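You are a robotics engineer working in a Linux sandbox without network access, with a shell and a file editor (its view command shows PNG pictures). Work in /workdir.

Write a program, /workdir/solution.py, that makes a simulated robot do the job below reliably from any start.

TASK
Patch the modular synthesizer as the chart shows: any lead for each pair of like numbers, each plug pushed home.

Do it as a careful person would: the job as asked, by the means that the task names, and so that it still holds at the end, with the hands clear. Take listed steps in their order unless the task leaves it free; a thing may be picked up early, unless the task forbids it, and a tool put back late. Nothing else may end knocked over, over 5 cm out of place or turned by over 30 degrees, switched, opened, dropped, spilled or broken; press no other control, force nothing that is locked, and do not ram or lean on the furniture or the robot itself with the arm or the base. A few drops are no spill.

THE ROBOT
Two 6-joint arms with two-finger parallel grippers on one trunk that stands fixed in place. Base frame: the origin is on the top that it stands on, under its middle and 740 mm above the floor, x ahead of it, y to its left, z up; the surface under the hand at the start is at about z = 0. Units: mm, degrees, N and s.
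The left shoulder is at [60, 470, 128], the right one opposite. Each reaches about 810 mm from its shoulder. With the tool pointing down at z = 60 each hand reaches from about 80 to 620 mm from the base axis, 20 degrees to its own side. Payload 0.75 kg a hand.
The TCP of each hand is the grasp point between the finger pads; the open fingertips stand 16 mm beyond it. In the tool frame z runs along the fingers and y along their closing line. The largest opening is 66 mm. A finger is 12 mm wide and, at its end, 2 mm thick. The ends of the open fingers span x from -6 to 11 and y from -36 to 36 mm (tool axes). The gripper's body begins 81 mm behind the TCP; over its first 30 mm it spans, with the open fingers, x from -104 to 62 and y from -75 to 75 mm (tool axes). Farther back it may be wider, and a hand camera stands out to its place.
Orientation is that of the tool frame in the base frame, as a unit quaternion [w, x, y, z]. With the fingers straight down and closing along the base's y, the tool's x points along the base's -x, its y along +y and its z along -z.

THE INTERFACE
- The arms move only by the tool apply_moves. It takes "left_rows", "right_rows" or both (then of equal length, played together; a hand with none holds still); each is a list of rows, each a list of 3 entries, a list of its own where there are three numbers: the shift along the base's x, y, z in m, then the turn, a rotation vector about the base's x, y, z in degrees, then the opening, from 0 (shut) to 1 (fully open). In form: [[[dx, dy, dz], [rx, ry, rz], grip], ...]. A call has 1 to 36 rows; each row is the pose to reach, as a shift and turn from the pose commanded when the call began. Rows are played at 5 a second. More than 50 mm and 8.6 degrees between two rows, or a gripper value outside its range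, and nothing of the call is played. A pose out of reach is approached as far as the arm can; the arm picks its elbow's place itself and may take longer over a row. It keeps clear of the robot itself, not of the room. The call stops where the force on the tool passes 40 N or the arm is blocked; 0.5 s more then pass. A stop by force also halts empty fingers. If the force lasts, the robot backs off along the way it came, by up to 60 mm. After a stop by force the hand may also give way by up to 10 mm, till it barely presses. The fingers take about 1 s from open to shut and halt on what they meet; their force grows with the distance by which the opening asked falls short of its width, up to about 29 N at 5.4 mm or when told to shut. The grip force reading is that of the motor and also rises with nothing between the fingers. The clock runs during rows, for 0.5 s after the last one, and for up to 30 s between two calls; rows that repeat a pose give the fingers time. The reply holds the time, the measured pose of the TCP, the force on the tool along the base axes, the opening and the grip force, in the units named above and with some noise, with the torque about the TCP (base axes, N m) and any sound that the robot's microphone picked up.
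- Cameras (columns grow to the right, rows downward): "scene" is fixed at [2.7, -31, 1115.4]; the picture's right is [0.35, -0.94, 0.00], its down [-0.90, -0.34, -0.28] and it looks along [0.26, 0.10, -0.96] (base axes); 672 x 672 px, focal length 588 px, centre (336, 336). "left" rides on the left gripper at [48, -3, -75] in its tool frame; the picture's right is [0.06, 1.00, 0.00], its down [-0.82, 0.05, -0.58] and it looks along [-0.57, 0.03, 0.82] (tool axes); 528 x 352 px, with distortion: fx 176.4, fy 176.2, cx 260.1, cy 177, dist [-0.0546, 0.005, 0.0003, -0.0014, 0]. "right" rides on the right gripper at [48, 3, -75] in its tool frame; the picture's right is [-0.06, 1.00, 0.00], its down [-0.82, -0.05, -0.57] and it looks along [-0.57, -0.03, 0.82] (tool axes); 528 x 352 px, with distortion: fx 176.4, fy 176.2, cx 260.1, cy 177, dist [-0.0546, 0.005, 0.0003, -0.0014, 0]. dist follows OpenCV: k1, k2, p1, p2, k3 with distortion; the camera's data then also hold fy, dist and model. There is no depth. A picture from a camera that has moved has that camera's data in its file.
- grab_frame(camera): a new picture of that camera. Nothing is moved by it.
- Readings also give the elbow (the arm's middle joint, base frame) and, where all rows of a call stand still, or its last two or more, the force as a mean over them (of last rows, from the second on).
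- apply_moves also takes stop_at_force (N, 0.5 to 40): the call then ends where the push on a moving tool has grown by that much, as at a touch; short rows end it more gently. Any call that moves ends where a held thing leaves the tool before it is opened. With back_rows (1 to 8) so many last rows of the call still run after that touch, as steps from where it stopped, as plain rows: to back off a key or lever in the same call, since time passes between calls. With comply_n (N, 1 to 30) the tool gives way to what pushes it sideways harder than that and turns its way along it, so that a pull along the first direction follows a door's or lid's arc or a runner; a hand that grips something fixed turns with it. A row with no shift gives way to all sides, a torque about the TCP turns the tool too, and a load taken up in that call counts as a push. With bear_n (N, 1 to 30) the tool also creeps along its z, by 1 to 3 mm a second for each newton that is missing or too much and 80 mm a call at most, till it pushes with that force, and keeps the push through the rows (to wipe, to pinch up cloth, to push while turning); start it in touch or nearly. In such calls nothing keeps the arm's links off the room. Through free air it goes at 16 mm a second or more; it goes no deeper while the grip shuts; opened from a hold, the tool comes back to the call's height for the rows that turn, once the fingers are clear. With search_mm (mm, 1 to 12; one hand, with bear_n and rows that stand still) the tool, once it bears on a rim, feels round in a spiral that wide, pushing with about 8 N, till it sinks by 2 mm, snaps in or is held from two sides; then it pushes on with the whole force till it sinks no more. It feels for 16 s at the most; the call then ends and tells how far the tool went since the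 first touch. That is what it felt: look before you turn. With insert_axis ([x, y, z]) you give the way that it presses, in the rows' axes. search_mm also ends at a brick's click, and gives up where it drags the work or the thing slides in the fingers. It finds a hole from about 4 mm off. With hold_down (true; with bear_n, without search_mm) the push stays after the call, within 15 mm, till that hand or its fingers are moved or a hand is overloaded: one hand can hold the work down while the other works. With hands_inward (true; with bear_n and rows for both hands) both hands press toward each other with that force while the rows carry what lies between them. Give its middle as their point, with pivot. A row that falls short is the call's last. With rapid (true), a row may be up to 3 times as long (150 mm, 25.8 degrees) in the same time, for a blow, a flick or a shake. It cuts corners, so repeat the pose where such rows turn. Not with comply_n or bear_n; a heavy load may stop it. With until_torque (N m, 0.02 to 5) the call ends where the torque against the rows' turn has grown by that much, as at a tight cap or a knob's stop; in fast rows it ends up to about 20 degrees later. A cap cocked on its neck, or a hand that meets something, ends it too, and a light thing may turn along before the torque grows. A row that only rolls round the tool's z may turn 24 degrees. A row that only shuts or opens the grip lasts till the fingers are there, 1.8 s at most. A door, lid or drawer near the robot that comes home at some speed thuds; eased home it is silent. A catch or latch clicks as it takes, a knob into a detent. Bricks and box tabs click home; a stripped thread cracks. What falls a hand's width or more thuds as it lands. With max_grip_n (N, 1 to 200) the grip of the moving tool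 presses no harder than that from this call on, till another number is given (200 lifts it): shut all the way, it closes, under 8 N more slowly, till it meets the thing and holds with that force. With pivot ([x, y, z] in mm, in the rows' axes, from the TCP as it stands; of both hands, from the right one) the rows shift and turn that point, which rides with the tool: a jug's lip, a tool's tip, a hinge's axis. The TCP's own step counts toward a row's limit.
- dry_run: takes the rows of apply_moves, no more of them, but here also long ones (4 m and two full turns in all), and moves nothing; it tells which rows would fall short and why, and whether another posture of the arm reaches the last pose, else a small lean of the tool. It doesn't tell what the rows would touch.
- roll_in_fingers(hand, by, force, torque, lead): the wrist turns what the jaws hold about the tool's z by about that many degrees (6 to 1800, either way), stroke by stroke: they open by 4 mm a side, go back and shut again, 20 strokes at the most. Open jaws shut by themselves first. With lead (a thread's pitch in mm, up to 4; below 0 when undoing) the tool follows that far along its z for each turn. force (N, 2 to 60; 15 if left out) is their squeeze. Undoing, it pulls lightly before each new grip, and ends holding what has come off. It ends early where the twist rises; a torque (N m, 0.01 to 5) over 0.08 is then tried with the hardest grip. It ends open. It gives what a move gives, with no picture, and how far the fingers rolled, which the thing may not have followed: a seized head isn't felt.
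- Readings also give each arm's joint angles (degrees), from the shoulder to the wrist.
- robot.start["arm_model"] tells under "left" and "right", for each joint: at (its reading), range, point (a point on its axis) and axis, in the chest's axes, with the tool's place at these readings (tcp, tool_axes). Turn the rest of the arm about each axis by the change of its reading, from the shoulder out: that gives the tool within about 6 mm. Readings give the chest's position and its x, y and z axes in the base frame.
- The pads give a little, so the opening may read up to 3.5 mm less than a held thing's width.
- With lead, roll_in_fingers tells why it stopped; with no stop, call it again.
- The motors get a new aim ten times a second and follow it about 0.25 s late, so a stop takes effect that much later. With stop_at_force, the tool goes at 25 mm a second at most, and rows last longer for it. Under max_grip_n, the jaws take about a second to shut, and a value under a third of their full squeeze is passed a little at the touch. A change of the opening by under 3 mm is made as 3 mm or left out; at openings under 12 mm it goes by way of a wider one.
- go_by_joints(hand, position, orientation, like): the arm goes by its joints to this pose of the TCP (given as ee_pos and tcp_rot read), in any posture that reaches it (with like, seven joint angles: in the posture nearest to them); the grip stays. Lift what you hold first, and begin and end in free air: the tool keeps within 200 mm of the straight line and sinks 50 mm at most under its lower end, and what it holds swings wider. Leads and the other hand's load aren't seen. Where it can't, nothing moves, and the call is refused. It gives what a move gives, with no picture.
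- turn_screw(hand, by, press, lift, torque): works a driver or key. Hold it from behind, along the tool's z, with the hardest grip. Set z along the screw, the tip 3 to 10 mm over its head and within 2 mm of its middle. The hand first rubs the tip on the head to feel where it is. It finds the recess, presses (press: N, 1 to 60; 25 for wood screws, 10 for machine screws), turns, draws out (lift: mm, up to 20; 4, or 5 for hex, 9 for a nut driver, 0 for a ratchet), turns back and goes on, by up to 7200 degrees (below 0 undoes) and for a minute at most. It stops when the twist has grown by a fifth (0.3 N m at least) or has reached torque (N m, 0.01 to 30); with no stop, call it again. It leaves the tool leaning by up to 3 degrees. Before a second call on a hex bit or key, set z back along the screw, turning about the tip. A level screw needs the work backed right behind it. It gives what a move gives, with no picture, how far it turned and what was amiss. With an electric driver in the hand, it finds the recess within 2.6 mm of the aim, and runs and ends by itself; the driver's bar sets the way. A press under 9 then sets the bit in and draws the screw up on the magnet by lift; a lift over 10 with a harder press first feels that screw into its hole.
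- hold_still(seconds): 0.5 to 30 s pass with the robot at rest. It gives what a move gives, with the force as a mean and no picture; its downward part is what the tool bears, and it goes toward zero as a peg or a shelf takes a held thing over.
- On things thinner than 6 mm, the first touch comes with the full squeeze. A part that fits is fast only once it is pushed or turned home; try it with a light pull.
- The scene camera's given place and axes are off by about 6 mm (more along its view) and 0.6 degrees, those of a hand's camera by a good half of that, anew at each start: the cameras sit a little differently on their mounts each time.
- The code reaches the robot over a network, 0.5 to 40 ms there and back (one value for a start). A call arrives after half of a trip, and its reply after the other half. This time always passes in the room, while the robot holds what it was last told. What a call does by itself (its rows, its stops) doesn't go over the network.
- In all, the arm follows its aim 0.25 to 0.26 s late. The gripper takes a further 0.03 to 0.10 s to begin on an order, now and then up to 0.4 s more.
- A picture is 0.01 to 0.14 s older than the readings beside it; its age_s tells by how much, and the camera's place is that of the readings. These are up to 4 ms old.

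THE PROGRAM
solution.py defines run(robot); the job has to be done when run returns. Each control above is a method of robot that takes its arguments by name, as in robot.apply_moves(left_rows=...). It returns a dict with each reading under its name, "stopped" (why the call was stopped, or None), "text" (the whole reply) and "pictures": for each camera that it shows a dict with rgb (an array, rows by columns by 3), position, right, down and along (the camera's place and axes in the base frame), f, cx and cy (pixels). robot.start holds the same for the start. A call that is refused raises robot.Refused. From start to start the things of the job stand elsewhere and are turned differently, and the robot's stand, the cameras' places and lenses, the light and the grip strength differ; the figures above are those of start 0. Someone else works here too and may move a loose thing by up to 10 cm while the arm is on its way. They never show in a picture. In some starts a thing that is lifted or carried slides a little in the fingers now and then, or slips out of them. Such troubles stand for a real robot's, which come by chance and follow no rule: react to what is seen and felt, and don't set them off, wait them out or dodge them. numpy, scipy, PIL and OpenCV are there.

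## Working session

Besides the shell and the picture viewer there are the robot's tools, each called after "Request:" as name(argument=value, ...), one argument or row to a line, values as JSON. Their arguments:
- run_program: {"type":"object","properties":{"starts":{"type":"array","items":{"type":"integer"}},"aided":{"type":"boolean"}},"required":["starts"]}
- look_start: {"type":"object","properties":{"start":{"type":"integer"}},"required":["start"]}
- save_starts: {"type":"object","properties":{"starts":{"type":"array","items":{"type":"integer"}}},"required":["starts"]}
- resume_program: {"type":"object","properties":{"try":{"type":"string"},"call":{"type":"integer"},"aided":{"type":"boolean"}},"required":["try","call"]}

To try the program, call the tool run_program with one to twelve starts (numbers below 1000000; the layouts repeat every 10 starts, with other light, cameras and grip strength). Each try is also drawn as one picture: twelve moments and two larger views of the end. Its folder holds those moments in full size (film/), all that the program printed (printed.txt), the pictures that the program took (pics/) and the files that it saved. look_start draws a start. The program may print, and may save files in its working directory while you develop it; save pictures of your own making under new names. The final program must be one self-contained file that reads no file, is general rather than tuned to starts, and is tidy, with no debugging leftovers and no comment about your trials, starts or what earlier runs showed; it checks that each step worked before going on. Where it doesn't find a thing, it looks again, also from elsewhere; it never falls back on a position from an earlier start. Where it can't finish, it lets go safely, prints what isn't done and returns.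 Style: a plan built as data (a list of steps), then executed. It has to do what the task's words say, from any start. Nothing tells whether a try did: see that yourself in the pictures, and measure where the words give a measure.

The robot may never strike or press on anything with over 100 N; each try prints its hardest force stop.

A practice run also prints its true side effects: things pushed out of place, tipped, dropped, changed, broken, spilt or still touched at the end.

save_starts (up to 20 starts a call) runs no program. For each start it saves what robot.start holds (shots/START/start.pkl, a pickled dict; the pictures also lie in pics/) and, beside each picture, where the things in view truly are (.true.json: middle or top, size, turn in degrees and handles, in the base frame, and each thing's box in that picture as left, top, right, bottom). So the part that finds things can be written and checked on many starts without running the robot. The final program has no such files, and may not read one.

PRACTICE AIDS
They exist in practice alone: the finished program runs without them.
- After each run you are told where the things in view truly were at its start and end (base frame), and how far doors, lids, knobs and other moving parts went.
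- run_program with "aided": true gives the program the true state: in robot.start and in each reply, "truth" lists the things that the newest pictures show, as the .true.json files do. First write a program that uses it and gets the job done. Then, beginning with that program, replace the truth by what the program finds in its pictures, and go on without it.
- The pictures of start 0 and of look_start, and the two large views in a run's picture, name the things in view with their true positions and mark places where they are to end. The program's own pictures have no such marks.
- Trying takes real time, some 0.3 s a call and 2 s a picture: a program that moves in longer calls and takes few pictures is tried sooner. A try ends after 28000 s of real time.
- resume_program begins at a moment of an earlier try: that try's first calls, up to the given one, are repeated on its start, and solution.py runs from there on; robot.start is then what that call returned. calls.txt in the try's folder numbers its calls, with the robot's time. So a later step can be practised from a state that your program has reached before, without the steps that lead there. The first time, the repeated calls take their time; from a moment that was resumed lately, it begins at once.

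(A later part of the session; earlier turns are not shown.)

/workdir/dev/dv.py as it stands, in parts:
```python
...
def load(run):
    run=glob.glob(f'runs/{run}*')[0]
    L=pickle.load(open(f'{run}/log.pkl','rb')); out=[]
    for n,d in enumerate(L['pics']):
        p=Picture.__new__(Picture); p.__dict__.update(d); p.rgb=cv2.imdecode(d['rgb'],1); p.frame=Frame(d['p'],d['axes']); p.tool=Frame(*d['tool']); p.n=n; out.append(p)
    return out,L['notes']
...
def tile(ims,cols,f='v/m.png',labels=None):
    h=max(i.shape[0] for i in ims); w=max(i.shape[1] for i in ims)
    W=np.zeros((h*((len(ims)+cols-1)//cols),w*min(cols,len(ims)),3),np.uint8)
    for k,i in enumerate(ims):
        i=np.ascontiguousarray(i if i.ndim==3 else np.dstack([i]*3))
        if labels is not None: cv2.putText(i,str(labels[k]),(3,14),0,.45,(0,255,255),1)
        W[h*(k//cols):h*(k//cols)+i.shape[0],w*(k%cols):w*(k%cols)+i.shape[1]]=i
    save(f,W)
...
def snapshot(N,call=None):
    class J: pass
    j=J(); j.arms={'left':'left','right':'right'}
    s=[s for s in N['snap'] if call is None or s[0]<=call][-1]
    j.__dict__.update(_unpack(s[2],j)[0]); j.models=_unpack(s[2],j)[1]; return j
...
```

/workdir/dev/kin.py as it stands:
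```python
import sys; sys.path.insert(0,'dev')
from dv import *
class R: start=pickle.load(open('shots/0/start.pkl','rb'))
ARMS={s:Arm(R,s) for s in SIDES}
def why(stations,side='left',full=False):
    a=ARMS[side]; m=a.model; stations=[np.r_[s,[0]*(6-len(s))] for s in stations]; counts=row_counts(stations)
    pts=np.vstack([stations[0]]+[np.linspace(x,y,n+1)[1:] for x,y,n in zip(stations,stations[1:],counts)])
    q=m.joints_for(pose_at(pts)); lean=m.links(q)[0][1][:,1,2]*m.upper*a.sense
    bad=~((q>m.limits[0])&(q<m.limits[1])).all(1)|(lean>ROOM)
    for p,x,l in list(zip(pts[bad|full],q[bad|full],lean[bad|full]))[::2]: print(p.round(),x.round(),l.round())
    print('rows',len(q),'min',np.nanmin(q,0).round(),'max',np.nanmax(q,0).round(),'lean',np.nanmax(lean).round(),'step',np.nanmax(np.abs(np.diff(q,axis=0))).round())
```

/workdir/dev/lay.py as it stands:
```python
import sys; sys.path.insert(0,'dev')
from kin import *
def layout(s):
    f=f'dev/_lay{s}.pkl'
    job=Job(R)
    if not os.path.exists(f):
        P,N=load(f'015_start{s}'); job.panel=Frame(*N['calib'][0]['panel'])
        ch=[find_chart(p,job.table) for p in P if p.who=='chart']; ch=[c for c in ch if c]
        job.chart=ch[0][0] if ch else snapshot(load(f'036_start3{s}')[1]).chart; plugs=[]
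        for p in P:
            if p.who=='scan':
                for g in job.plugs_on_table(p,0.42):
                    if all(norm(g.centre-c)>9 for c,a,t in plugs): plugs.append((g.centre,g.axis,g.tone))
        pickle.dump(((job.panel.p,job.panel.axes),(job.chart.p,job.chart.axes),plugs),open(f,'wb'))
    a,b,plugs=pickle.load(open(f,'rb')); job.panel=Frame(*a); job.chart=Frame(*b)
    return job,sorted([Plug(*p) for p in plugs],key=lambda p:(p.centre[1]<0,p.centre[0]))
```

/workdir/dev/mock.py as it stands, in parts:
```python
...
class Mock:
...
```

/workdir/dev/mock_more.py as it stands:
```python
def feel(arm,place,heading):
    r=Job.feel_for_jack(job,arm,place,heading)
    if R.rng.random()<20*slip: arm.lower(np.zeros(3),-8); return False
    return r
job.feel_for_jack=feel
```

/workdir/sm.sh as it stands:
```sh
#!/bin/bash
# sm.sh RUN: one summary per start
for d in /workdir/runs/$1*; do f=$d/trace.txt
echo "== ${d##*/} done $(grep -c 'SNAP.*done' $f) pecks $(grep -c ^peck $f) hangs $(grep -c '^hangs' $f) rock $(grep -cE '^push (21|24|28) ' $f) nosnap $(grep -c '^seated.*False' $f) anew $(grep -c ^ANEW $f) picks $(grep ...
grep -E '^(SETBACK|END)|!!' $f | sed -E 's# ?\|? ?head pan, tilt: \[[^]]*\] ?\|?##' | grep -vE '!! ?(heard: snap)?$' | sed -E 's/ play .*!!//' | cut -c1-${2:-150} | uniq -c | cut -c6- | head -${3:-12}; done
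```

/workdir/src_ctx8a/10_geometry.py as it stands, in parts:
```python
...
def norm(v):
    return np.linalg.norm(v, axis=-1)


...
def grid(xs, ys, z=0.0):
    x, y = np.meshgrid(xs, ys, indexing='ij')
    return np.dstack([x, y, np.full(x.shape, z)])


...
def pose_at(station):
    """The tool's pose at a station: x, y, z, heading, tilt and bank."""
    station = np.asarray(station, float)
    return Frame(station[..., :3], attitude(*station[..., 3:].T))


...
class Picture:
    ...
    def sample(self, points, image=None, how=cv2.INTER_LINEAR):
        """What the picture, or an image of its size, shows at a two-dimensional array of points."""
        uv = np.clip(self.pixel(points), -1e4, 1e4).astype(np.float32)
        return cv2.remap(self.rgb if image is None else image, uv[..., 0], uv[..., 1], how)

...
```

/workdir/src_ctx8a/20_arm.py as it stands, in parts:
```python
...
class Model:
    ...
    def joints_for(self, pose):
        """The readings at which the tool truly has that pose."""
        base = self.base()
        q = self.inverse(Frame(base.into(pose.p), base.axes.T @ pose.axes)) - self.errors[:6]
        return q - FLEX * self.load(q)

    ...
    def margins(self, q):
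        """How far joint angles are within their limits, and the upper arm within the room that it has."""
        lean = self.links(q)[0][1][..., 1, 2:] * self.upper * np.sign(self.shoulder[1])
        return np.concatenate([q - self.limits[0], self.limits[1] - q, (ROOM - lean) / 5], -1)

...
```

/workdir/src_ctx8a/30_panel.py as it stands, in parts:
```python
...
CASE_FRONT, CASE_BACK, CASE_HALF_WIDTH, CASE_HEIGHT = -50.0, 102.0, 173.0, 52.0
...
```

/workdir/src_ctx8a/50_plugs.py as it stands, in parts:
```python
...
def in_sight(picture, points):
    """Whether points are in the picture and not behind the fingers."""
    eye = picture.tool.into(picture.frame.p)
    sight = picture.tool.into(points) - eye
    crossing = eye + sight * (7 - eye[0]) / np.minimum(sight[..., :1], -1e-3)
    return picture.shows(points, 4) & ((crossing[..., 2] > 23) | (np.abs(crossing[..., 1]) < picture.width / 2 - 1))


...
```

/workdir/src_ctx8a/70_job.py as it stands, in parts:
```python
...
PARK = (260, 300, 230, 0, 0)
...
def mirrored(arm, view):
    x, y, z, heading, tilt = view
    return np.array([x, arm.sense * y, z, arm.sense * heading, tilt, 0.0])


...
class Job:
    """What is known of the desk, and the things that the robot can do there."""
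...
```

Request:
run_program(
  starts=[54,55,59,871238,63,64,65,66,68,69],
)

```text
start 54: the program ran to its end; ended at 1209 s after 952 calls; force stops 0; side effects: wj yellow lead is still touched; picture: runs/043_start54/film.png
truly, at the start (base frame, mm): red patch lead middle [176.0, 303.0, -2.0]; red plug middle [108.0, 219.0, -1.0], turned 163.0 degrees; red plug middle [133.0, 208.0, -2.0], turned 165.0 degrees; orange patch lead middle [245.0, 349.0, -4.0]; orange plug middle [259.0, 249.0, -2.0], turned 3.0 degrees; orange plug middle [294.0, 243.0, -2.0], turned 31.0 degrees; yellow patch lead middle [369.0, 346.0, -4.0]; yellow plug middle [357.0, 238.0, -2.0], turned 2.0 degrees; yellow plug middle [383.0, 237.0, -2.0], turned 2.0 degrees; green patch lead middle [403.0, 391.0, -4.0]; green plug middle [416.0, 288.0, -2.0], turned -13.0 degrees; green plug middle [451.0, 286.0, -2.0], turned -167.0 degrees; blue patch lead middle [561.0, 351.0, -5.0]; blue plug middle [536.0, 244.0, -2.0], turned 81.0 degrees; blue plug middle [569.0, 241.0, -2.0], turned 21.0 degrees; purple patch lead middle [193.0, -331.0, -5.0]
truly, at the end (base frame, mm): red patch lead middle [336.0, 12.0, 70.0]; red plug middle [284.0, 51.0, 54.0], turned -9.0 degrees; red plug middle [279.0, 19.0, 53.0], turned -126.0 degrees; orange patch lead middle [508.0, 395.0, -3.0]; orange plug middle [454.0, 303.0, -2.0], turned 145.0 degrees; orange plug middle [436.0, 310.0, -2.0], turned -38.0 degrees; yellow patch lead middle [444.0, 417.0, 369.0]; green patch lead middle [360.0, 109.0, 80.0]; green plug middle [302.0, 145.0, 55.0], turned 169.0 degrees; green plug middle [291.0, 82.0, 53.0], turned -97.0 degrees; blue patch lead middle [300.0, -2.0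, 90.0]; blue plug middle [245.0, 58.0, 54.0], turned 160.0 degrees; blue plug middle [227.0, -36.0, 53.0], turned -134.0 degrees; purple patch lead middle [333.0, -38.0, 79.0]; purple plug middle [267.0, -44.0, 53.0], turned -3.0 degrees; purple plug middle [273.0, -12.0, 53.0], turned -47.0 degrees
Giving up: the left arm does not reach.
Giving up: the left arm does not reach.
Not done: the lead between jack 1 of row 2 and jack 5 of row 2
Not done: the lead between jack 2 of row 2 and jack 10 of row 2

start 55: the program ran to its end; ended at 1245 s after 975 calls; force stops 0; side effects: wj blue lead is still touched; picture: runs/043_start55/film.png
truly, at the start (base frame, mm): red patch lead middle [275.0, 324.0, 0.0]; red plug middle [205.0, 239.0, 1.0], turned -32.0 degrees; red plug middle [234.0, 222.0, 1.0], turned -32.0 degrees; orange patch lead middle [295.0, 316.0, 4.0]; orange plug middle [301.0, 205.0, 1.0], turned 3.0 degrees; orange plug middle [337.0, 223.0, 1.0], turned 30.0 degrees; yellow patch lead middle [438.0, 326.0, 1.0]; yellow plug middle [369.0, 236.0, 1.0], turned 149.0 degrees; yellow plug middle [402.0, 225.0, 1.0], turned 148.0 degrees; green patch lead middle [473.0, 342.0, 4.0]; green plug middle [441.0, 237.0, 2.0], turned 178.0 degrees; green plug middle [476.0, 233.0, 1.0], turned 176.0 degrees; blue patch lead middle [506.0, 346.0, 1.0]; blue plug middle [506.0, 239.0, 1.0], turned 14.0 degrees; blue plug middle [547.0, 240.0, 1.0], turned 13.0 degrees; purple patch lead middle [189.0, -370.0, 0.0]
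truly, at the end (base frame, mm): red patch lead middle [320.0, 34.0, 84.0]; red plug middle [255.0, 30.0, 57.0], turned -162.0 degrees; red plug middle [262.0, -1.0, 57.0], turned -103.0 degrees; orange patch lead middle [312.0, -70.0, 94.0]; orange plug middle [293.0, -158.0, 58.0], turned 170.0 degrees; orange plug middle [229.0, -40.0, 57.0], turned 2.0 degrees; yellow patch lead middle [290.0, 68.0, 94.0]; yellow plug middle [243.0, 93.0, 58.0], turned 177.0 degrees; yellow plug middle [210.0, 54.0, 57.0], turned -88.0 degrees; green patch lead middle [292.0, -19.0, 105.0]; green plug middle [235.0, -72.0, 58.0], turned 25.0 degrees; green plug middle [216.0, 22.0, 57.0], turned 166.0 degrees; blue patch lead middle [517.0, 400.0, 316.0]; blue plug middle [519.0, 388.0, 123.0], turned 161.0 degrees; blue plug middle [453.0, 405.0, 443.0], turned -20.0 degrees; purple patch lead middle [333.0, -44.0, 79.0]
Giving up: the left arm does not reach.
Giving up: the left arm does not reach.
Not done: the lead between jack 2 of row 2 and jack 10 of row 2

start 59: the program ran to its end; ended at 1519 s after 1153 calls; force stops 0; side effects: none; picture: runs/043_start59/film.png
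truly, at the start (base frame, mm): red patch lead middle [183.0, 334.0, 1.0]; red plug middle [125.0, 241.0, 4.0], turned 130.0 degrees; red plug middle [155.0, 228.0, 4.0], turned 0.0 degrees; orange patch lead middle [252.0, 367.0, 1.0]; orange plug middle [208.0, 266.0, 4.0], turned 0.0 degrees; orange plug middle [240.0, 258.0, 4.0], turned 16.0 degrees; yellow patch lead middle [406.0, 332.0, 1.0]; yellow plug middle [370.0, 228.0, 4.0], turned 5.0 degrees; yellow plug middle [402.0, 222.0, 4.0], turned 20.0 degrees; green patch lead middle [464.0, 347.0, 1.0]; green plug middle [438.0, 240.0, 4.0], turned 153.0 degrees; green plug middle [471.0, 238.0, 4.0], turned 156.0 degrees; blue patch lead middle [543.0, 391.0, 1.0]; blue plug middle [519.0, 284.0, 4.0], turned 82.0 degrees; blue plug middle [552.0, 281.0, 4.0], turned 22.0 degrees; purple patch lead middle [85.0, -233.0, 1.0]
truly, at the end (base frame, mm): red patch lead middle [393.0, 20.0, 90.0]; red plug middle [331.0, 47.0, 60.0], turned 175.0 degrees; red plug middle [326.0, 15.0, 60.0], turned -159.0 degrees; orange patch lead middle [383.0, -48.0, 99.0]; orange plug middle [321.0, -16.0, 60.0], turned 175.0 degrees; orange plug middle [316.0, -48.0, 60.0], turned -157.0 degrees; yellow patch lead middle [374.0, 65.0, 97.0]; yellow plug middle [340.0, 111.0, 60.0], turned 159.0 degrees; yellow plug middle [296.0, 85.0, 60.0], turned -133.0 degrees; green patch lead middle [345.0, -83.0, 126.0]; green plug middle [302.0, -143.0, 60.0], turned -83.0 degrees; green plug middle [282.0, -10.0, 60.0], turned 164.0 degrees; blue patch lead middle [335.0, -97.0, 89.0]; blue plug middle [272.0, -73.0, 60.0], turned 173.0 degrees; blue plug middle [267.0, -105.0, 60.0], turned -135.0 degrees; purple patch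 lead middle [253.0, -94.0, 69.0]

start 871238: the program ran to its end; ended at 1313 s after 1027 calls; force stops 0; side effects: wj teal lead is still touched; picture: runs/043_start871238/film.png
truly, at the start (base frame, mm): red patch lead middle [213.0, 331.0, 0.0]; red plug middle [138.0, 251.0, 3.0], turned 118.0 degrees; red plug middle [165.0, 232.0, 3.0], turned -12.0 degrees; orange patch lead middle [362.0, 405.0, 0.0]; orange plug middle [317.0, 304.0, 3.0], turned -1.0 degrees; orange plug middle [349.0, 296.0, 3.0], turned 14.0 degrees; yellow patch lead middle [416.0, 390.0, 0.0]; yellow plug middle [389.0, 284.0, 3.0], turned 9.0 degrees; yellow plug middle [422.0, 281.0, 3.0], turned 24.0 degrees; green patch lead middle [496.0, 271.0, 0.0]; green plug middle [414.0, 198.0, 3.0], turned 119.0 degrees; green plug middle [439.0, 177.0, 3.0], turned 122.0 degrees; blue patch lead middle [603.0, 383.0, 0.0]; blue plug middle [585.0, 274.0, 3.0], turned 85.0 degrees; blue plug middle [618.0, 274.0, 3.0], turned 25.0 degrees; purple patch lead middle [100.0, -256.0, 0.0]
truly, at the end (base frame, mm): red patch lead middle [331.0, 62.0, 84.0]; red plug middle [271.0, 89.0, 60.0], turned 165.0 degrees; red plug middle [266.0, 58.0, 59.0], turned -146.0 degrees; orange patch lead middle [344.0, 145.0, 87.0]; orange plug middle [285.0, 184.0, 59.0], turned 161.0 degrees; orange plug middle [275.0, 121.0, 59.0], turned -130.0 degrees; yellow patch lead middle [318.0, 117.0, 95.0]; yellow plug middle [280.0, 153.0, 59.0], turned 170.0 degrees; yellow plug middle [236.0, 127.0, 59.0], turned -115.0 degrees; green patch lead middle [294.0, -33.0, 97.0]; green plug middle [222.0, 32.0, 59.0], turned 175.0 degrees; green plug middle [243.0, -101.0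, 59.0], turned -137.0 degrees; blue patch lead middle [300.0, 121.0, 101.0]; blue plug middle [245.0, 190.0, 59.0], turned 171.0 degrees; blue plug middle [227.0, 64.0, 59.0], turned -135.0 degrees; purple patch lead middle [324.0, 6.0, 88.0]
Giving up: the right arm does not reach.
Giving up: the right arm does not reach.
Not done: the lead between jack 2 of row 2 and jack 10 of row 2

start 63: the program ran to its end; ended at 1612 s after 1336 calls; force stops 0; side effects: wj purple lead is still touched; picture: runs/043_start63/film.png
truly, at the start (base frame, mm): red patch lead middle [153.0, 302.0, -4.0]; red plug middle [82.0, 218.0, -1.0], turned 121.0 degrees; red plug middle [110.0, 201.0, -1.0], turned -9.0 degrees; orange patch lead middle [278.0, 376.0, -4.0]; orange plug middle [273.0, 266.0, -1.0], turned 21.0 degrees; orange plug middle [306.0, 269.0, -1.0], turned 35.0 degrees; yellow patch lead middle [373.0, 409.0, -4.0]; yellow plug middle [348.0, 301.0, -1.0], turned 11.0 degrees; yellow plug middle [381.0, 299.0, -1.0], turned 25.0 degrees; green patch lead middle [435.0, 364.0, -4.0]; green plug middle [422.0, 255.0, -1.0], turned 161.0 degrees; green plug middle [455.0, 256.0, -1.0], turned 163.0 degrees; blue patch lead middle [523.0, 398.0, -4.0]; blue plug middle [489.0, 293.0, -1.0], turned 77.0 degrees; blue plug middle [522.0, 288.0, -1.0], turned 17.0 degrees; purple patch lead middle [105.0, -288.0, -4.0]
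truly, at the end (base frame, mm): red patch lead middle [337.0, 44.0, 84.0]; red plug middle [281.0, 80.0, 55.0], turned 170.0 degrees; red plug middle [270.0, 50.0, 56.0], turned -175.0 degrees; orange patch lead middle [316.0, -14.0, 85.0]; orange plug middle [259.0, 19.0, 55.0], turned 152.0 degrees; orange plug middle [249.0, -11.0, 55.0], turned -130.0 degrees; yellow patch lead middle [328.0, 92.0, 93.0]; yellow plug middle [302.0, 140.0, 55.0], turned 149.0 degrees; yellow plug middle [253.0, 123.0, 55.0], turned -131.0 degrees; green patch lead middle [258.0, -65.0, 96.0]; green plug middle [200.0, -28.0, 55.0], turned 151.0 degrees; green plug middle [190.0, -58.0, 55.0], turned -141.0 degrees; blue patch lead middle [290.0, 30.0, 94.0]; blue plug middle [243.0, 93.0, 55.0], turned 164.0 degrees; blue plug middle [211.0, 2.0, 55.0], turned -137.0 degrees; purple patch lead middle [288.0, -401.0, 344.0]
Giving up: the right arm does not reach.
Giving up: the right arm does not reach.
Not done: the lead between jack 2 of row 2 and jack 10 of row 2

start 64: the program ran to its end; ended at 1315 s after 1046 calls; force stops 0; side effects: none; picture: runs/043_start64/film.png
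truly, at the start (base frame, mm): red patch lead middle [176.0, 303.0, 3.0]; red plug middle [108.0, 219.0, 4.0], turned 163.0 degrees; red plug middle [133.0, 208.0, 3.0], turned 165.0 degrees; orange patch lead middle [245.0, 349.0, 1.0]; orange plug middle [259.0, 249.0, 3.0], turned 3.0 degrees; orange plug middle [294.0, 243.0, 3.0], turned 31.0 degrees; yellow patch lead middle [369.0, 346.0, 1.0]; yellow plug middle [357.0, 238.0, 3.0], turned 2.0 degrees; yellow plug middle [383.0, 237.0, 3.0], turned 2.0 degrees; green patch lead middle [403.0, 391.0, 1.0]; green plug middle [416.0, 288.0, 3.0], turned -13.0 degrees; green plug middle [451.0, 286.0, 3.0], turned -167.0 degrees; blue patch lead middle [561.0, 351.0, 0.0]; blue plug middle [536.0, 244.0, 3.0], turned 81.0 degrees; blue plug middle [569.0, 241.0, 3.0], turned 21.0 degrees; purple patch lead middle [193.0, -331.0, 0.0]
truly, at the end (base frame, mm): red patch lead middle [332.0, 15.0, 77.0]; red plug middle [284.0, 51.0, 59.0], turned -10.0 degrees; red plug middle [279.0, 19.0, 59.0], turned -64.0 degrees; orange patch lead middle [275.0, -115.0, 102.0]; orange plug middle [221.0, -68.0, 59.0], turned -27.0 degrees; orange plug middle [216.0, -99.0, 59.0], turned 104.0 degrees; yellow patch lead middle [357.0, 88.0, 91.0]; yellow plug middle [290.0, 82.0, 59.0], turned -54.0 degrees; yellow plug middle [302.0, 145.0, 59.0], turned 169.0 degrees; green patch lead middle [304.0, 75.0, 99.0]; green plug middle [239.0, 27.0, 59.0], turned 126.0 degrees; green plug middle [263.0, 152.0, 59.0], turned -128.0 degrees; blue patch lead middle [273.0, -12.0, 108.0]; blue plug middle [257.0, 121.0, 60.0], turned 155.0 degrees; blue plug middle [210.0, -130.0, 59.0], turned -125.0 degrees; purple patch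 lead middle [333.0, -37.0, 84.0]

start 65: the program ran to its end; ended at 1455 s after 1149 calls; force stops 0; side effects: none; picture: runs/043_start65/film.png
truly, at the start (base frame, mm): red patch lead middle [275.0, 324.0, -1.0]; red plug middle [205.0, 239.0, 1.0], turned -32.0 degrees; red plug middle [234.0, 222.0, 1.0], turned -32.0 degrees; orange patch lead middle [295.0, 316.0, 3.0]; orange plug middle [301.0, 205.0, 1.0], turned 3.0 degrees; orange plug middle [337.0, 223.0, 1.0], turned 30.0 degrees; yellow patch lead middle [438.0, 326.0, 0.0]; yellow plug middle [369.0, 236.0, 1.0], turned 149.0 degrees; yellow plug middle [402.0, 225.0, 1.0], turned 148.0 degrees; green patch lead middle [473.0, 342.0, 3.0]; green plug middle [441.0, 237.0, 1.0], turned 178.0 degrees; green plug middle [476.0, 233.0, 1.0], turned 176.0 degrees; blue patch lead middle [506.0, 346.0, 0.0]; blue plug middle [506.0, 239.0, 1.0], turned 14.0 degrees; blue plug middle [547.0, 240.0, 1.0], turned 13.0 degrees; purple patch lead middle [189.0, -370.0, -1.0]
truly, at the end (base frame, mm): red patch lead middle [320.0, 36.0, 83.0]; red plug middle [255.0, 30.0, 57.0], turned -162.0 degrees; red plug middle [262.0, -1.0, 57.0], turned -106.0 degrees; orange patch lead middle [309.0, -66.0, 91.0]; orange plug middle [293.0, -158.0, 57.0], turned -155.0 degrees; orange plug middle [229.0, -40.0, 56.0], turned 13.0 degrees; yellow patch lead middle [291.0, 66.0, 94.0]; yellow plug middle [243.0, 93.0, 56.0], turned -179.0 degrees; yellow plug middle [210.0, 54.0, 56.0], turned -92.0 degrees; green patch lead middle [291.0, -21.0, 104.0]; green plug middle [235.0, -72.0, 57.0], turned 4.0 degrees; green plug middle [216.0, 22.0, 56.0], turned 173.0 degrees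; blue patch lead middle [270.0, 67.0, 101.0]; blue plug middle [222.0, -9.0, 56.0], turned 59.0 degrees; blue plug middle [197.0, 116.0, 58.0], turned 11.0 degrees; purple patch lead middle [332.0, -41.0, 74.0]

start 66: the program ran to its end; ended at 1194 s after 952 calls; force stops 0; side effects: none; picture: runs/043_start66/film.png
truly, at the start (base frame, mm): red patch lead middle [136.0, 235.0, -5.0]; red plug middle [103.0, 130.0, -2.0], turned 144.0 degrees; red plug middle [136.0, 125.0, -2.0], turned 14.0 degrees; orange patch lead middle [284.0, 380.0, -5.0]; orange plug middle [247.0, 276.0, -2.0], turned 4.0 degrees; orange plug middle [279.0, 270.0, -2.0], turned 18.0 degrees; yellow patch lead middle [340.0, 403.0, -5.0]; yellow plug middle [322.0, 294.0, -2.0], turned 14.0 degrees; yellow plug middle [355.0, 294.0, -2.0], turned 29.0 degrees; green patch lead middle [399.0, 391.0, -5.0]; green plug middle [389.0, 281.0, -2.0], turned 161.0 degrees; green plug middle [422.0, 283.0, -2.0], turned 165.0 degrees; blue patch lead middle [466.0, 437.0, -5.0]; blue plug middle [470.0, 327.0, -2.0], turned 97.0 degrees; blue plug middle [503.0, 333.0, -2.0], turned 36.0 degrees; purple patch lead middle [187.0, -247.0, -5.0]
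truly, at the end (base frame, mm): red patch lead middle [371.0, 71.0, 80.0]; red plug middle [307.0, 92.0, 54.0], turned 172.0 degrees; red plug middle [306.0, 60.0, 54.0], turned -141.0 degrees; orange patch lead middle [357.0, -16.0, 75.0]; orange plug middle [303.0, -4.0, 54.0], turned -87.0 degrees; orange plug middle [305.0, 28.0, 54.0], turned 178.0 degrees; yellow patch lead middle [375.0, 157.0, 83.0]; yellow plug middle [311.0, 188.0, 54.0], turned -177.0 degrees; yellow plug middle [309.0, 124.0, 54.0], turned -137.0 degrees; green patch lead middle [351.0, 122.0, 91.0]; green plug middle [310.0, 156.0, 54.0], turned 178.0 degrees; green plug middle [269.0, 125.0, 54.0], turned -115.0 degrees; blue patch lead middle [331.0, 46.0, 91.0]; blue plug middle [267.0, 93.0, 55.0], turned 177.0 degrees; blue plug middle [263.0, -3.0, 54.0], turned -118.0 degrees; purple patch lead middle [367.0, -54.0, 82.0]

start 68: the program ran to its end; ended at 1405 s after 1115 calls; force stops 0; side effects: wj teal lead is still touched; picture: runs/043_start68/film.png
truly, at the start (base frame, mm): red patch lead middle [213.0, 331.0, -1.0]; red plug middle [138.0, 251.0, 2.0], turned 118.0 degrees; orange patch lead middle [362.0, 405.0, -1.0]; orange plug middle [317.0, 304.0, 2.0], turned -1.0 degrees; orange plug middle [349.0, 296.0, 2.0], turned 14.0 degrees; yellow patch lead middle [416.0, 390.0, -1.0]; yellow plug middle [389.0, 284.0, 2.0], turned 9.0 degrees; yellow plug middle [422.0, 281.0, 2.0], turned 24.0 degrees; green patch lead middle [496.0, 271.0, -1.0]; green plug middle [414.0, 198.0, 2.0], turned 119.0 degrees; green plug middle [439.0, 177.0, 2.0], turned 122.0 degrees; blue patch lead middle [603.0, 383.0, -1.0]; blue plug middle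 [585.0, 274.0, 2.0], turned 85.0 degrees; blue plug middle [618.0, 274.0, 2.0], turned 25.0 degrees; purple patch lead middle [100.0, -256.0, -1.0]; purple plug middle [108.0, -146.0, 2.0], turned -3.0 degrees
truly, at the end (base frame, mm): red patch lead middle [331.0, 62.0, 83.0]; red plug middle [271.0, 89.0, 58.0], turned 171.0 degrees; red plug middle [266.0, 58.0, 58.0], turned -157.0 degrees; orange patch lead middle [345.0, 149.0, 86.0]; orange plug middle [285.0, 184.0, 58.0], turned 174.0 degrees; orange plug middle [275.0, 121.0, 58.0], turned -133.0 degrees; yellow patch lead middle [318.0, 119.0, 93.0]; yellow plug middle [280.0, 153.0, 58.0], turned 176.0 degrees; yellow plug middle [236.0, 127.0, 58.0], turned -114.0 degrees; green patch lead middle [294.0, -32.0, 96.0]; green plug middle [222.0, 32.0, 58.0], turned 171.0 degrees; green plug middle [243.0, -101.0, 58.0], turned -136.0 degrees; blue patch lead middle [299.0, 121.0, 100.0]; blue plug middle [245.0, 190.0, 58.0], turned 174.0 degrees; blue plug middle [227.0, 64.0, 58.0], turned -128.0 degrees; purple patch lead middle [324.0, 5.0, 86.0]
Giving up: the right arm does not reach.
Giving up: the right arm does not reach.
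Not done: the lead between jack 2 of row 2 and jack 10 of row 2

start 69: the program ran to its end; ended at 1252 s after 1005 calls; force stops 0; side effects: none; picture: runs/043_start69/film.png
truly, at the start (base frame, mm): red patch lead middle [183.0, 334.0, 2.0]; red plug middle [125.0, 241.0, 5.0], turned 130.0 degrees; red plug middle [155.0, 227.0, 5.0], turned 0.0 degrees; orange patch lead middle [252.0, 367.0, 2.0]; orange plug middle [208.0, 266.0, 5.0], turned 0.0 degrees; orange plug middle [240.0, 257.0, 5.0], turned 16.0 degrees; yellow patch lead middle [406.0, 332.0, 2.0]; yellow plug middle [370.0, 228.0, 5.0], turned 4.0 degrees; yellow plug middle [402.0, 222.0, 5.0], turned 20.0 degrees; green patch lead middle [464.0, 347.0, 2.0]; green plug middle [438.0, 240.0, 5.0], turned 153.0 degrees; green plug middle [471.0, 237.0, 5.0], turned 156.0 degrees; blue patch lead middle [543.0, 391.0, 2.0]; blue plug middle [519.0, 283.0, 5.0], turned 82.0 degrees; blue plug middle [552.0, 281.0, 5.0], turned 22.0 degrees; purple patch lead middle [85.0, -233.0, 2.0]
truly, at the end (base frame, mm): red patch lead middle [394.0, 22.0, 89.0]; red plug middle [331.0, 47.0, 61.0], turned 177.0 degrees; red plug middle [326.0, 15.0, 61.0], turned -156.0 degrees; orange patch lead middle [382.0, -48.0, 87.0]; orange plug middle [321.0, -16.0, 61.0], turned 175.0 degrees; orange plug middle [316.0, -48.0, 61.0], turned -156.0 degrees; yellow patch lead middle [355.0, 44.0, 108.0]; yellow plug middle [296.0, 85.0, 61.0], turned -86.0 degrees; yellow plug middle [340.0, 110.0, 61.0], turned 154.0 degrees; green patch lead middle [340.0, -18.0, 121.0]; green plug middle [277.0, -42.0, 61.0], turned -89.0 degrees; green plug middle [291.0, 53.0, 61.0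], turned 161.0 degrees; blue patch lead middle [358.0, 77.0, 107.0]; blue plug middle [305.0, 148.0, 61.0], turned 163.0 degrees; blue plug middle [286.0, 21.0, 61.0], turned -133.0 degrees; purple patch lead middle [371.0, -85.0, 91.0]
```

```bash
cd /workdir && ./sm.sh 043 100 7; grep -h -m1 '^no route' runs/043*/trace.txt | tr -d ' ' | cut -c1-200
```

```text
== 043_start54 done 8 pecks 19 hangs 8 rock 3 nosnap 1 anew 0 picks 9 noway 0
 2   #84 heard: thud, thud
 1 SETBACK take_lead 8 the left arm does not reach
 4 SETBACK free_lead 8 the left arm does not reach
 5 SETBACK give_up None the left arm does not reach
== 043_start55 done 9 pecks 18 hangs 9 rock 4 nosnap 0 anew 0 picks 10 noway 0
 1 SETBACK take_lead 9 the left arm does not reach
 4 SETBACK free_lead 9 the left arm does not reach
 5 SETBACK give_up None the left arm does not reach
== 043_start59 done 10 pecks 20 hangs 13 rock 5 nosnap 0 anew 1 picks 10 noway 0
== 043_start63 done 9 pecks 29 hangs 9 rock 3 nosnap 1 anew 0 picks 18 noway 0
 1 SETBACK plug_second 4 a plug does not find its jack
 1   #1161 right hand out of reach, approached as far as the arm can: row 17 (row 17: the arm would mee
 1   #1169 right hand out of reach, approached as far as the arm can: row 21 (row 21: the arm would mee
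 1 SETBACK take_lead 9 an arm was held up
 1   #1184 right hand out of reach, approached as far as the arm can: row 17 (row 17: the arm would mee
 1   #1225 right hand out of reach, approached as far as the arm can: row 26 (row 26: the arm would mee
 1 SETBACK take_lead 9 the right arm does not reach
== 043_start64 done 10 pecks 25 hangs 11 rock 7 nosnap 0 anew 1 picks 10 noway 0
== 043_start65 done 10 pecks 21 hangs 13 rock 9 nosnap 1 anew 1 picks 10 noway 0
 1 SETBACK check_holds 6 no plug is seen hanging still
 1 SETBACK take_other_end 6 no plug is seen hanging still
== 043_start66 done 10 pecks 20 hangs 10 rock 11 nosnap 0 anew 0 picks 10 noway 0
== 043_start68 done 9 pecks 26 hangs 10 rock 5 nosnap 0 anew 0 picks 10 noway 0
 1 SETBACK plug_second 2 a plug does not find its jack
 1 SETBACK take_lead 9 the right arm does not reach
 4 SETBACK free_lead 9 the right arm does not reach
 5 SETBACK give_up None the right arm does not reach
== 043_start69 done 10 pecks 23 hangs 10 rock 5 nosnap 0 anew 0 picks 10 noway 0
== 043_start871238 done 9 pecks 18 hangs 10 rock 6 nosnap 0 anew 0 picks 10 noway 0
 1 SETBACK take_lead 9 the right arm does not reach
 4 SETBACK free_lead 9 the right arm does not reach
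 5 SETBACK give_up None the right arm does not reach
norouteleft[[436.57,422.24,446.8,-9.91,29.14,-0.21],[260.0,310.0,410.0,-20.0,25.0,0.0]]
norouteleft[[451.18,405.48,448.33,-10.15,29.83,-0.32],[260.0,310.0,410.0,-20.0,25.0,0.0]]
norouteright[[313.43,-395.6,450.8,10.42,29.64,0.3],[260.0,-310.0,410.0,20.0,25.0,0.0]]
norouteright[[368.11,-332.41,446.09,9.42,29.56,-0.02],[260.0,-310.0,410.0,20.0,25.0,0.0]]
norouteright[[369.6,-331.79,448.66,9.34,29.18,-0.25],[260.0,-310.0,410.0,20.0,25.0,0.0]]
```

```bash
cd /workdir && cat > dev/t65.py <<'E'
import sys; sys.path.insert(0,'dev')
from mock import *
R=Mock(0,0,0); job=Job(R); a,b=job.arms.values()
print(a.model.limits.round())
for v in [(260,310,410,-20,25),(260,370,410,-20,25),(260,310,410,-20,40),(260,370,410,-20,40),(290,310,410,-20,35),(290,370,410,-20,35),(300,310,410,-20,45),(300,370,410,-20,45),(310,330,450,-10,30),(310,420,450,-10,30),(450,330,450,-10,30),(450,420,450,-10,30),(290,310,240,-10,0),(290,370,240,-10,0),(310,370,240,-10,15),(490,310,36,-10,0),(490,370,36,-10,0),(290,250,440,-40,28),(210,160,460,-55,30),PARK]:
    m=a.model.margins(a.model.joints_for(pose_at(mirrored(a,v)))); print(v,round(m.min()),m.argmin(),end='; ')
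E
python3 dev/t65.py; echo; for s in 54 55 68 871238 63; do echo == $s; grep -E '^(plugs|pick|shut|SETB)|SNAP.*done' runs/043_start$s/trace.txt | tac | sed '/SNAP/q' | tac | grep -vE '^plugs$|free_lead|give_up' | tr -d ' ' | sed -E 's/([0-9][0-9])\.[0-9]+/\1/g' | cut -c1-110 | head -12; done
```

```text
[[-171. -100.   29. -171.    9. -171.]
 [ 171.   66.  174.  171.  122.  171.]]
(260, 310, 410, -20, 25) -2 12; (260, 370, 410, -20, 25) 1 12; (260, 310, 410, -20, 40) -11 12; (260, 370, 410, -20, 40) -6 12; (290, 310, 410, -20, 35) -3 12; (290, 370, 410, -20, 35) 2 12; (300, 310, 410, -20, 45) -7 12; (300, 370, 410, -20, 45) 0 12; (310, 330, 450, -10, 30) 5 12; (310, 420, 450, -10, 30) 12 12; (450, 330, 450, -10, 30) 11 2; (450, 420, 450, -10, 30) 17 12; (290, 310, 240, -10, 0) 8 12; (290, 370, 240, -10, 0) 8 12; (310, 370, 240, -10, 15) 6 12; (490, 310, 36, -10, 0) 27 12; (490, 370, 36, -10, 0) 23 12; (290, 250, 440, -40, 28) 7 12; (210, 160, 460, -55, 30) 10 12; (260, 300, 230, 0, 0) 5 12; 
== 54
SNAP853done
plugs[437,362,0.91][427,344,0.91][501,408,0.9][495,348,0.9]
pick0.94[437,364,-5.84][437,362,-5.84][50,0.0,0.0]
shut2.40
SETBACKtake_lead8theleftarmdoesnotreach
== 55
SNAP869done
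plugs[486,281,0.51]
pickNoneNone[486,281,0.56][132,-38,0.0]
plugs[490,275,0.43]
pick0.15[484,281,-2.44][490,275,-2.44][140,0.0,0.0]
shut9.00
SETBACKtake_lead9theleftarmdoesnotreach
== 68
SNAP988done
plugs[367,-192,0.89][367,-256,0.83][401,-254,0.81][389,-278,0.53]
pick0.97[365,-188,-1.97][367,-192,-1.97][110,0.0,0.0]
shut4.10
SETBACKtake_lead9therightarmdoesnotreach
== 871238
SNAP903done
plugs[368,-191,0.77][370,-265,0.59][370,-241,0.65][404,-259,0.59]
pick0.94[366,-187,-0.86][368,-191,-0.86][110,0.0,0.0]
shut4.80
SETBACKtake_lead9therightarmdoesnotreach
== 63
SNAP1093done
plugs[145,-189,0.85][173,-207,0.83]
pick0.85[144,-188,-2.67][145,-189,-2.67][237,-38,-20]
plugs[145,-190,0.84][173,-208,0.81]
pick0.79[144,-189,-2.67][145,-190,-2.67][237,-38,-20]
SETBACKtake_lead9anarmwasheldup
plugs[145,-190,0.85][173,-207,0.82]
pick0.84[144,-189,-2.67][145,-190,-2.67][237,-38,-20]
plugs[173,-209,0.77]
pick0.80[172,-208,-2.67][173,-209,-2.67][-121,-33,-20]
plugs[145,-189,0.84][173,-207,0.82]
pick0.80[144,-189,-2.67][145,-189,-2.67][237,-38,-20]
```

```bash
cd /workdir && cat dev/scenes.py; ls runs/043_start54 runs/043_start54/film; sed -n 1,60p dev/dv.py; cat dev/lay.py
```

```text
import sys,glob,cv2,numpy as np,os
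run=sys.argv[1]; fs=sorted(glob.glob(f'runs/{run}/pics/*scene.png'),key=lambda f:int(os.path.basename(f).split('_')[0]))
ids=[int(i) for i in sys.argv[4:]] or range(len(fs)); cols=int(sys.argv[2]); sc=float(sys.argv[3])
ims=[]
for i in ids:
    im=cv2.imread(fs[i]); im=cv2.resize(im,None,fx=sc,fy=sc,interpolation=cv2.INTER_AREA); cv2.putText(im,f'{i}:'+os.path.basename(fs[i])[:-10],(4,16),0,.5,(0,255,255)); ims.append(im)
while len(ims)%cols: ims.append(ims[0]*0)
cv2.imwrite('v/m.png',np.vstack([np.hstack(ims[i:i+cols]) for i in range(0,len(ims),cols)])); print(len(fs))
runs/043_start54:
calls.txt
film
film.png
log.pkl
pics
printed.txt
solution.py
trace.txt

runs/043_start54/film:
00_0s.png
01_77s.png
02_130s.png
03_243s.png
04_365s.png
05_592s.png
06_699s.png
07_924s.png
08_1078s.png
09_1195s.png
10_1203s.png
11_1209s.png
import glob, pickle, sys, os
for _f in ['src/05_dev.py']+sorted(glob.glob('src/[1-9]*.py')): exec(compile(open(_f).read(),_f,'exec'))
np.set_printoptions(precision=2,suppress=True,linewidth=200)
def load(run):
    run=glob.glob(f'runs/{run}*')[0]
    L=pickle.load(open(f'{run}/log.pkl','rb')); out=[]
    for n,d in enumerate(L['pics']):
        p=Picture.__new__(Picture); p.__dict__.update(d); p.rgb=cv2.imdecode(d['rgb'],1); p.frame=Frame(d['p'],d['axes']); p.tool=Frame(*d['tool']); p.n=n; out.append(p)
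    return out,L['notes']
def save(f,im): cv2.imwrite(f,im[...,::-1] if im.ndim==3 else im)
def tile(ims,cols,f='v/m.png',labels=None):
    h=max(i.shape[0] for i in ims); w=max(i.shape[1] for i in ims)
    W=np.zeros((h*((len(ims)+cols-1)//cols),w*min(cols,len(ims)),3),np.uint8)
    for k,i in enumerate(ims):
        i=np.ascontiguousarray(i if i.ndim==3 else np.dstack([i]*3))
        if labels is not None: cv2.putText(i,str(labels[k]),(3,14),0,.45,(0,255,255),1)
        W[h*(k//cols):h*(k//cols)+i.shape[0],w*(k%cols):w*(k%cols)+i.shape[1]]=i
    save(f,W)
def zoom(im,s): return cv2.resize(im,None,fx=s,fy=s,interpolation=cv2.INTER_CUBIC if s>1 else cv2.INTER_AREA)
def upright(p,J,w=22,lo=-8,hi=62,st=.14):
    d=unit((J-p.frame.p)*[1,1,0]); s=np.cross(d,UP)
    zs=np.arange(hi,lo,-st); xs=np.arange(-w,w,st)
    im=p.sample(J+zs[:,None,None]*UP+xs[None,:,None]*s,how=cv2.INTER_CUBIC)
    im=np.ascontiguousarray((255*(im/255.)**.55).astype(np.uint8))
    for z in range(0,hi,5): cv2.line(im,(0,int((hi-z)/st)),(8 if z%10 else 16,int((hi-z)/st)),(255,0,0))
    return im
def snapshot(N,call=None):
    class J: pass
    j=J(); j.arms={'left':'left','right':'right'}
    s=[s for s in N['snap'] if call is None or s[0]<=call][-1]
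    j.__dict__.update(_unpack(s[2],j)[0]); j.models=_unpack(s[2],j)[1]; return j
def marked(p,pts,crop=(60,210,185,335),s=4):
    im=zoom(p.rgb[crop[0]:crop[1],crop[2]:crop[3]],s)
    for group,col in zip(pts,[(0,255,255),(255,255,0),(255,0,255),(0,255,0)]):
        for uv in p.pixel(np.array(group).reshape(-1,3)): cv2.circle(im,tuple(np.round(((uv-[crop[2],crop[0]])+.5)*s-.5).astype(int).tolist()),1,col,-1)
    return im[::-1,::-1]
if __name__=='__main__':
    os.path.exists("v/m.png") and os.remove("v/m.png")
    P,N=load(sys.argv[1]); mode,cols,sc=sys.argv[2],int(sys.argv[3]),float(sys.argv[4]); ids=[]
    for a in sys.argv[5:]:
        if a[0].isalpha(): ids+=[p.n for p in P if p.who==a]
        elif '-' in a: x,y=a.split('-'); ids+=list(range(int(x),min(int(y)+1,len(P))))
        else: ids.append(int(a))
    crop={'f':np.s_[:,:],'h':np.s_[:230,70:450],'c':np.s_[60:210,185:335]}[mode]
    tile([zoom(P[i].rgb[crop][::-1,::-1],sc) for i in ids],cols,labels=[f'{i} {P[i].side[0]} {P[i].who}' for i in ids])
import sys; sys.path.insert(0,'dev')
from kin import *
def layout(s):
    f=f'dev/_lay{s}.pkl'
    job=Job(R)
    if not os.path.exists(f):
        P,N=load(f'015_start{s}'); job.panel=Frame(*N['calib'][0]['panel'])
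        ch=[find_chart(p,job.table) for p in P if p.who=='chart']; ch=[c for c in ch if c]
        job.chart=ch[0][0] if ch else snapshot(load(f'036_start3{s}')[1]).chart; plugs=[]
        for p in P:
            if p.who=='scan':
                for g in job.plugs_on_table(p,0.42):
                    if all(norm(g.centre-c)>9 for c,a,t in plugs): plugs.append((g.centre,g.axis,g.tone))
        pickle.dump(((job.panel.p,job.panel.axes),(job.chart.p,job.chart.axes),plugs),open(f,'wb'))
    a,b,plugs=pickle.load(open(f,'rb')); job.panel=Frame(*a); job.chart=Frame(*b)
    return job,sorted([Plug(*p) for p in plugs],key=lambda p:(p.centre[1]<0,p.centre[0]))
```

```bash
cd /workdir && cat > dev/t66.py <<'E'
import sys; sys.path.insert(0,'dev')
from dv import *
ims=[];lab=[]
for s,c in ((54,(440,310)),(55,(500,290)),(68,(380,-200)),(871238,(380,-200)),(63,(160,-230))):
    P,N=load(f'043_start{s}'); j=snapshot(N); last=[x[0] for x in N['snap'] if x[1]=='done'][-1]
    z=j.panel.p[2]-CASE_HEIGHT+5; c=np.r_[c,z]
    S=[p for p in P if p.call>last and p.who=='search' and in_sight(p,c)]
    p=min(S,key=lambda p:norm(p.frame.p-c-[-40,0,0]))
    g=grid(np.arange(130,-130,-.8),np.arange(130,-130,-.8))+c
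    ims.append(p.sample(g,how=cv2.INTER_CUBIC)); lab.append(f'{s} pic {p.n}')
tile(ims,3,labels=lab)
E
python3 dev/t66.py
```

```text
(no output)
```

View /workdir/v/m.png

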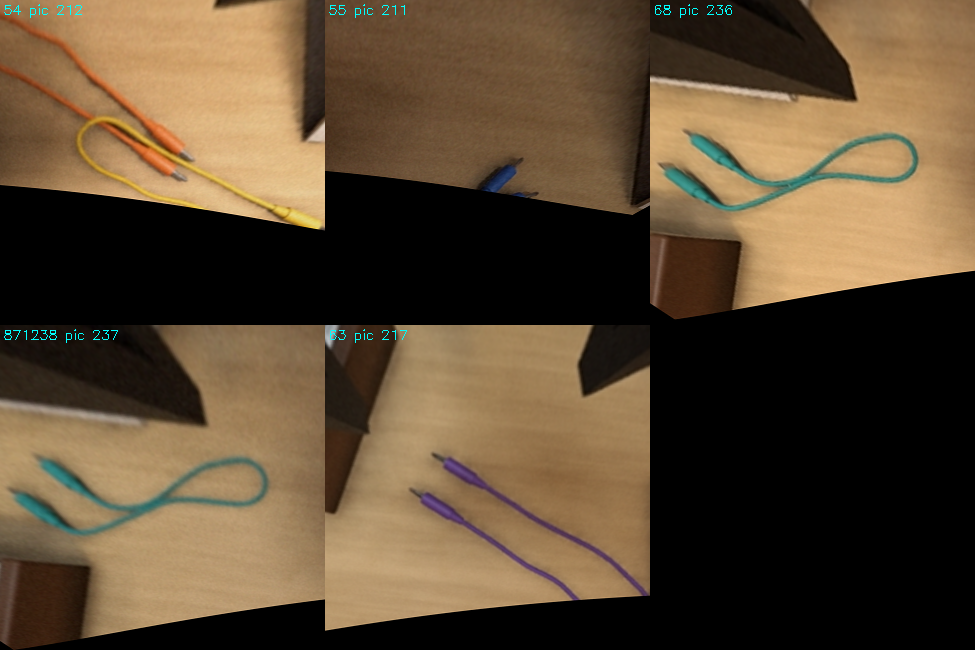

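```bash
cd /workdir && sed -n '/#1158 /,/#1172 /p' runs/043_start63/trace.txt | sed -E 's/ F \[.*\] w / w /; s/head pan.*//; s/ t=[0-9.]+//' | tr -s ' ' | cut -c1-330; grep -B4 -A6 -m1 'would meet' runs/042_start53/trace.txt | sed -E 's/ F \[.*\] w / w /; s/head pan.*//; s/ t=[0-9.]+//' | tr -s ' ' | cut -c1-330
```

```text
 #212 play right at [160.1, -220.4, 159.3, 10.0, -0.4, -0.5] w 65.5 [0.28, 0.2, 0.64, -0.14, -0.55, 0.35]
 #212 play left at [258.8, 300.5, 231.6, -0.6, -0.3, 0.1] w 66.0 [-0.23, 0.62, -0.15, -0.16, -0.51, 0.26]
 #213 pic 52 right search
plugs [145.44, -190.07, 0.85] [173.37, -207.86, 0.82] [223.68, -233.83, 0.7] [256.75, -234.77, 0.64]
 #219 play right at [136.0, -215.5, 40.2, 241.2, -44.9, -18.9] w 65.5 [-1.38, -0.19, 1.33, 0.44, -0.27, 1.36] !! right hand out of reach, approached as far as the arm can: row 17 (row 17: the arm would meet the robot's body; short by 9.0 mm and 3.0 degrees)
 #220 pic 53 right pick
pick 0.86 [145.28, -188.86, 2.29] [145.44, -190.07, 2.29] [237.96, -43.0, -20.0]
 #222 play right at [159.6, -219.4, 156.7, 9.1, -0.7, -0.5] w 65.5 [0.21, 0.2, -0.58, -0.38, 0.46, -0.55]
 #232 play right at [222.4, -264.3, 34.1, -95.3, -37.0, 0.1] w 65.5 [-0.22, 0.45, 0.73, 1.89, 0.35, -1.79]
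 #233 pic 54 right pick
pick 0.82 [220.72, -231.23, 2.29] [223.68, -233.83, 2.29] [-95.25, -38.0, 0.0]
```

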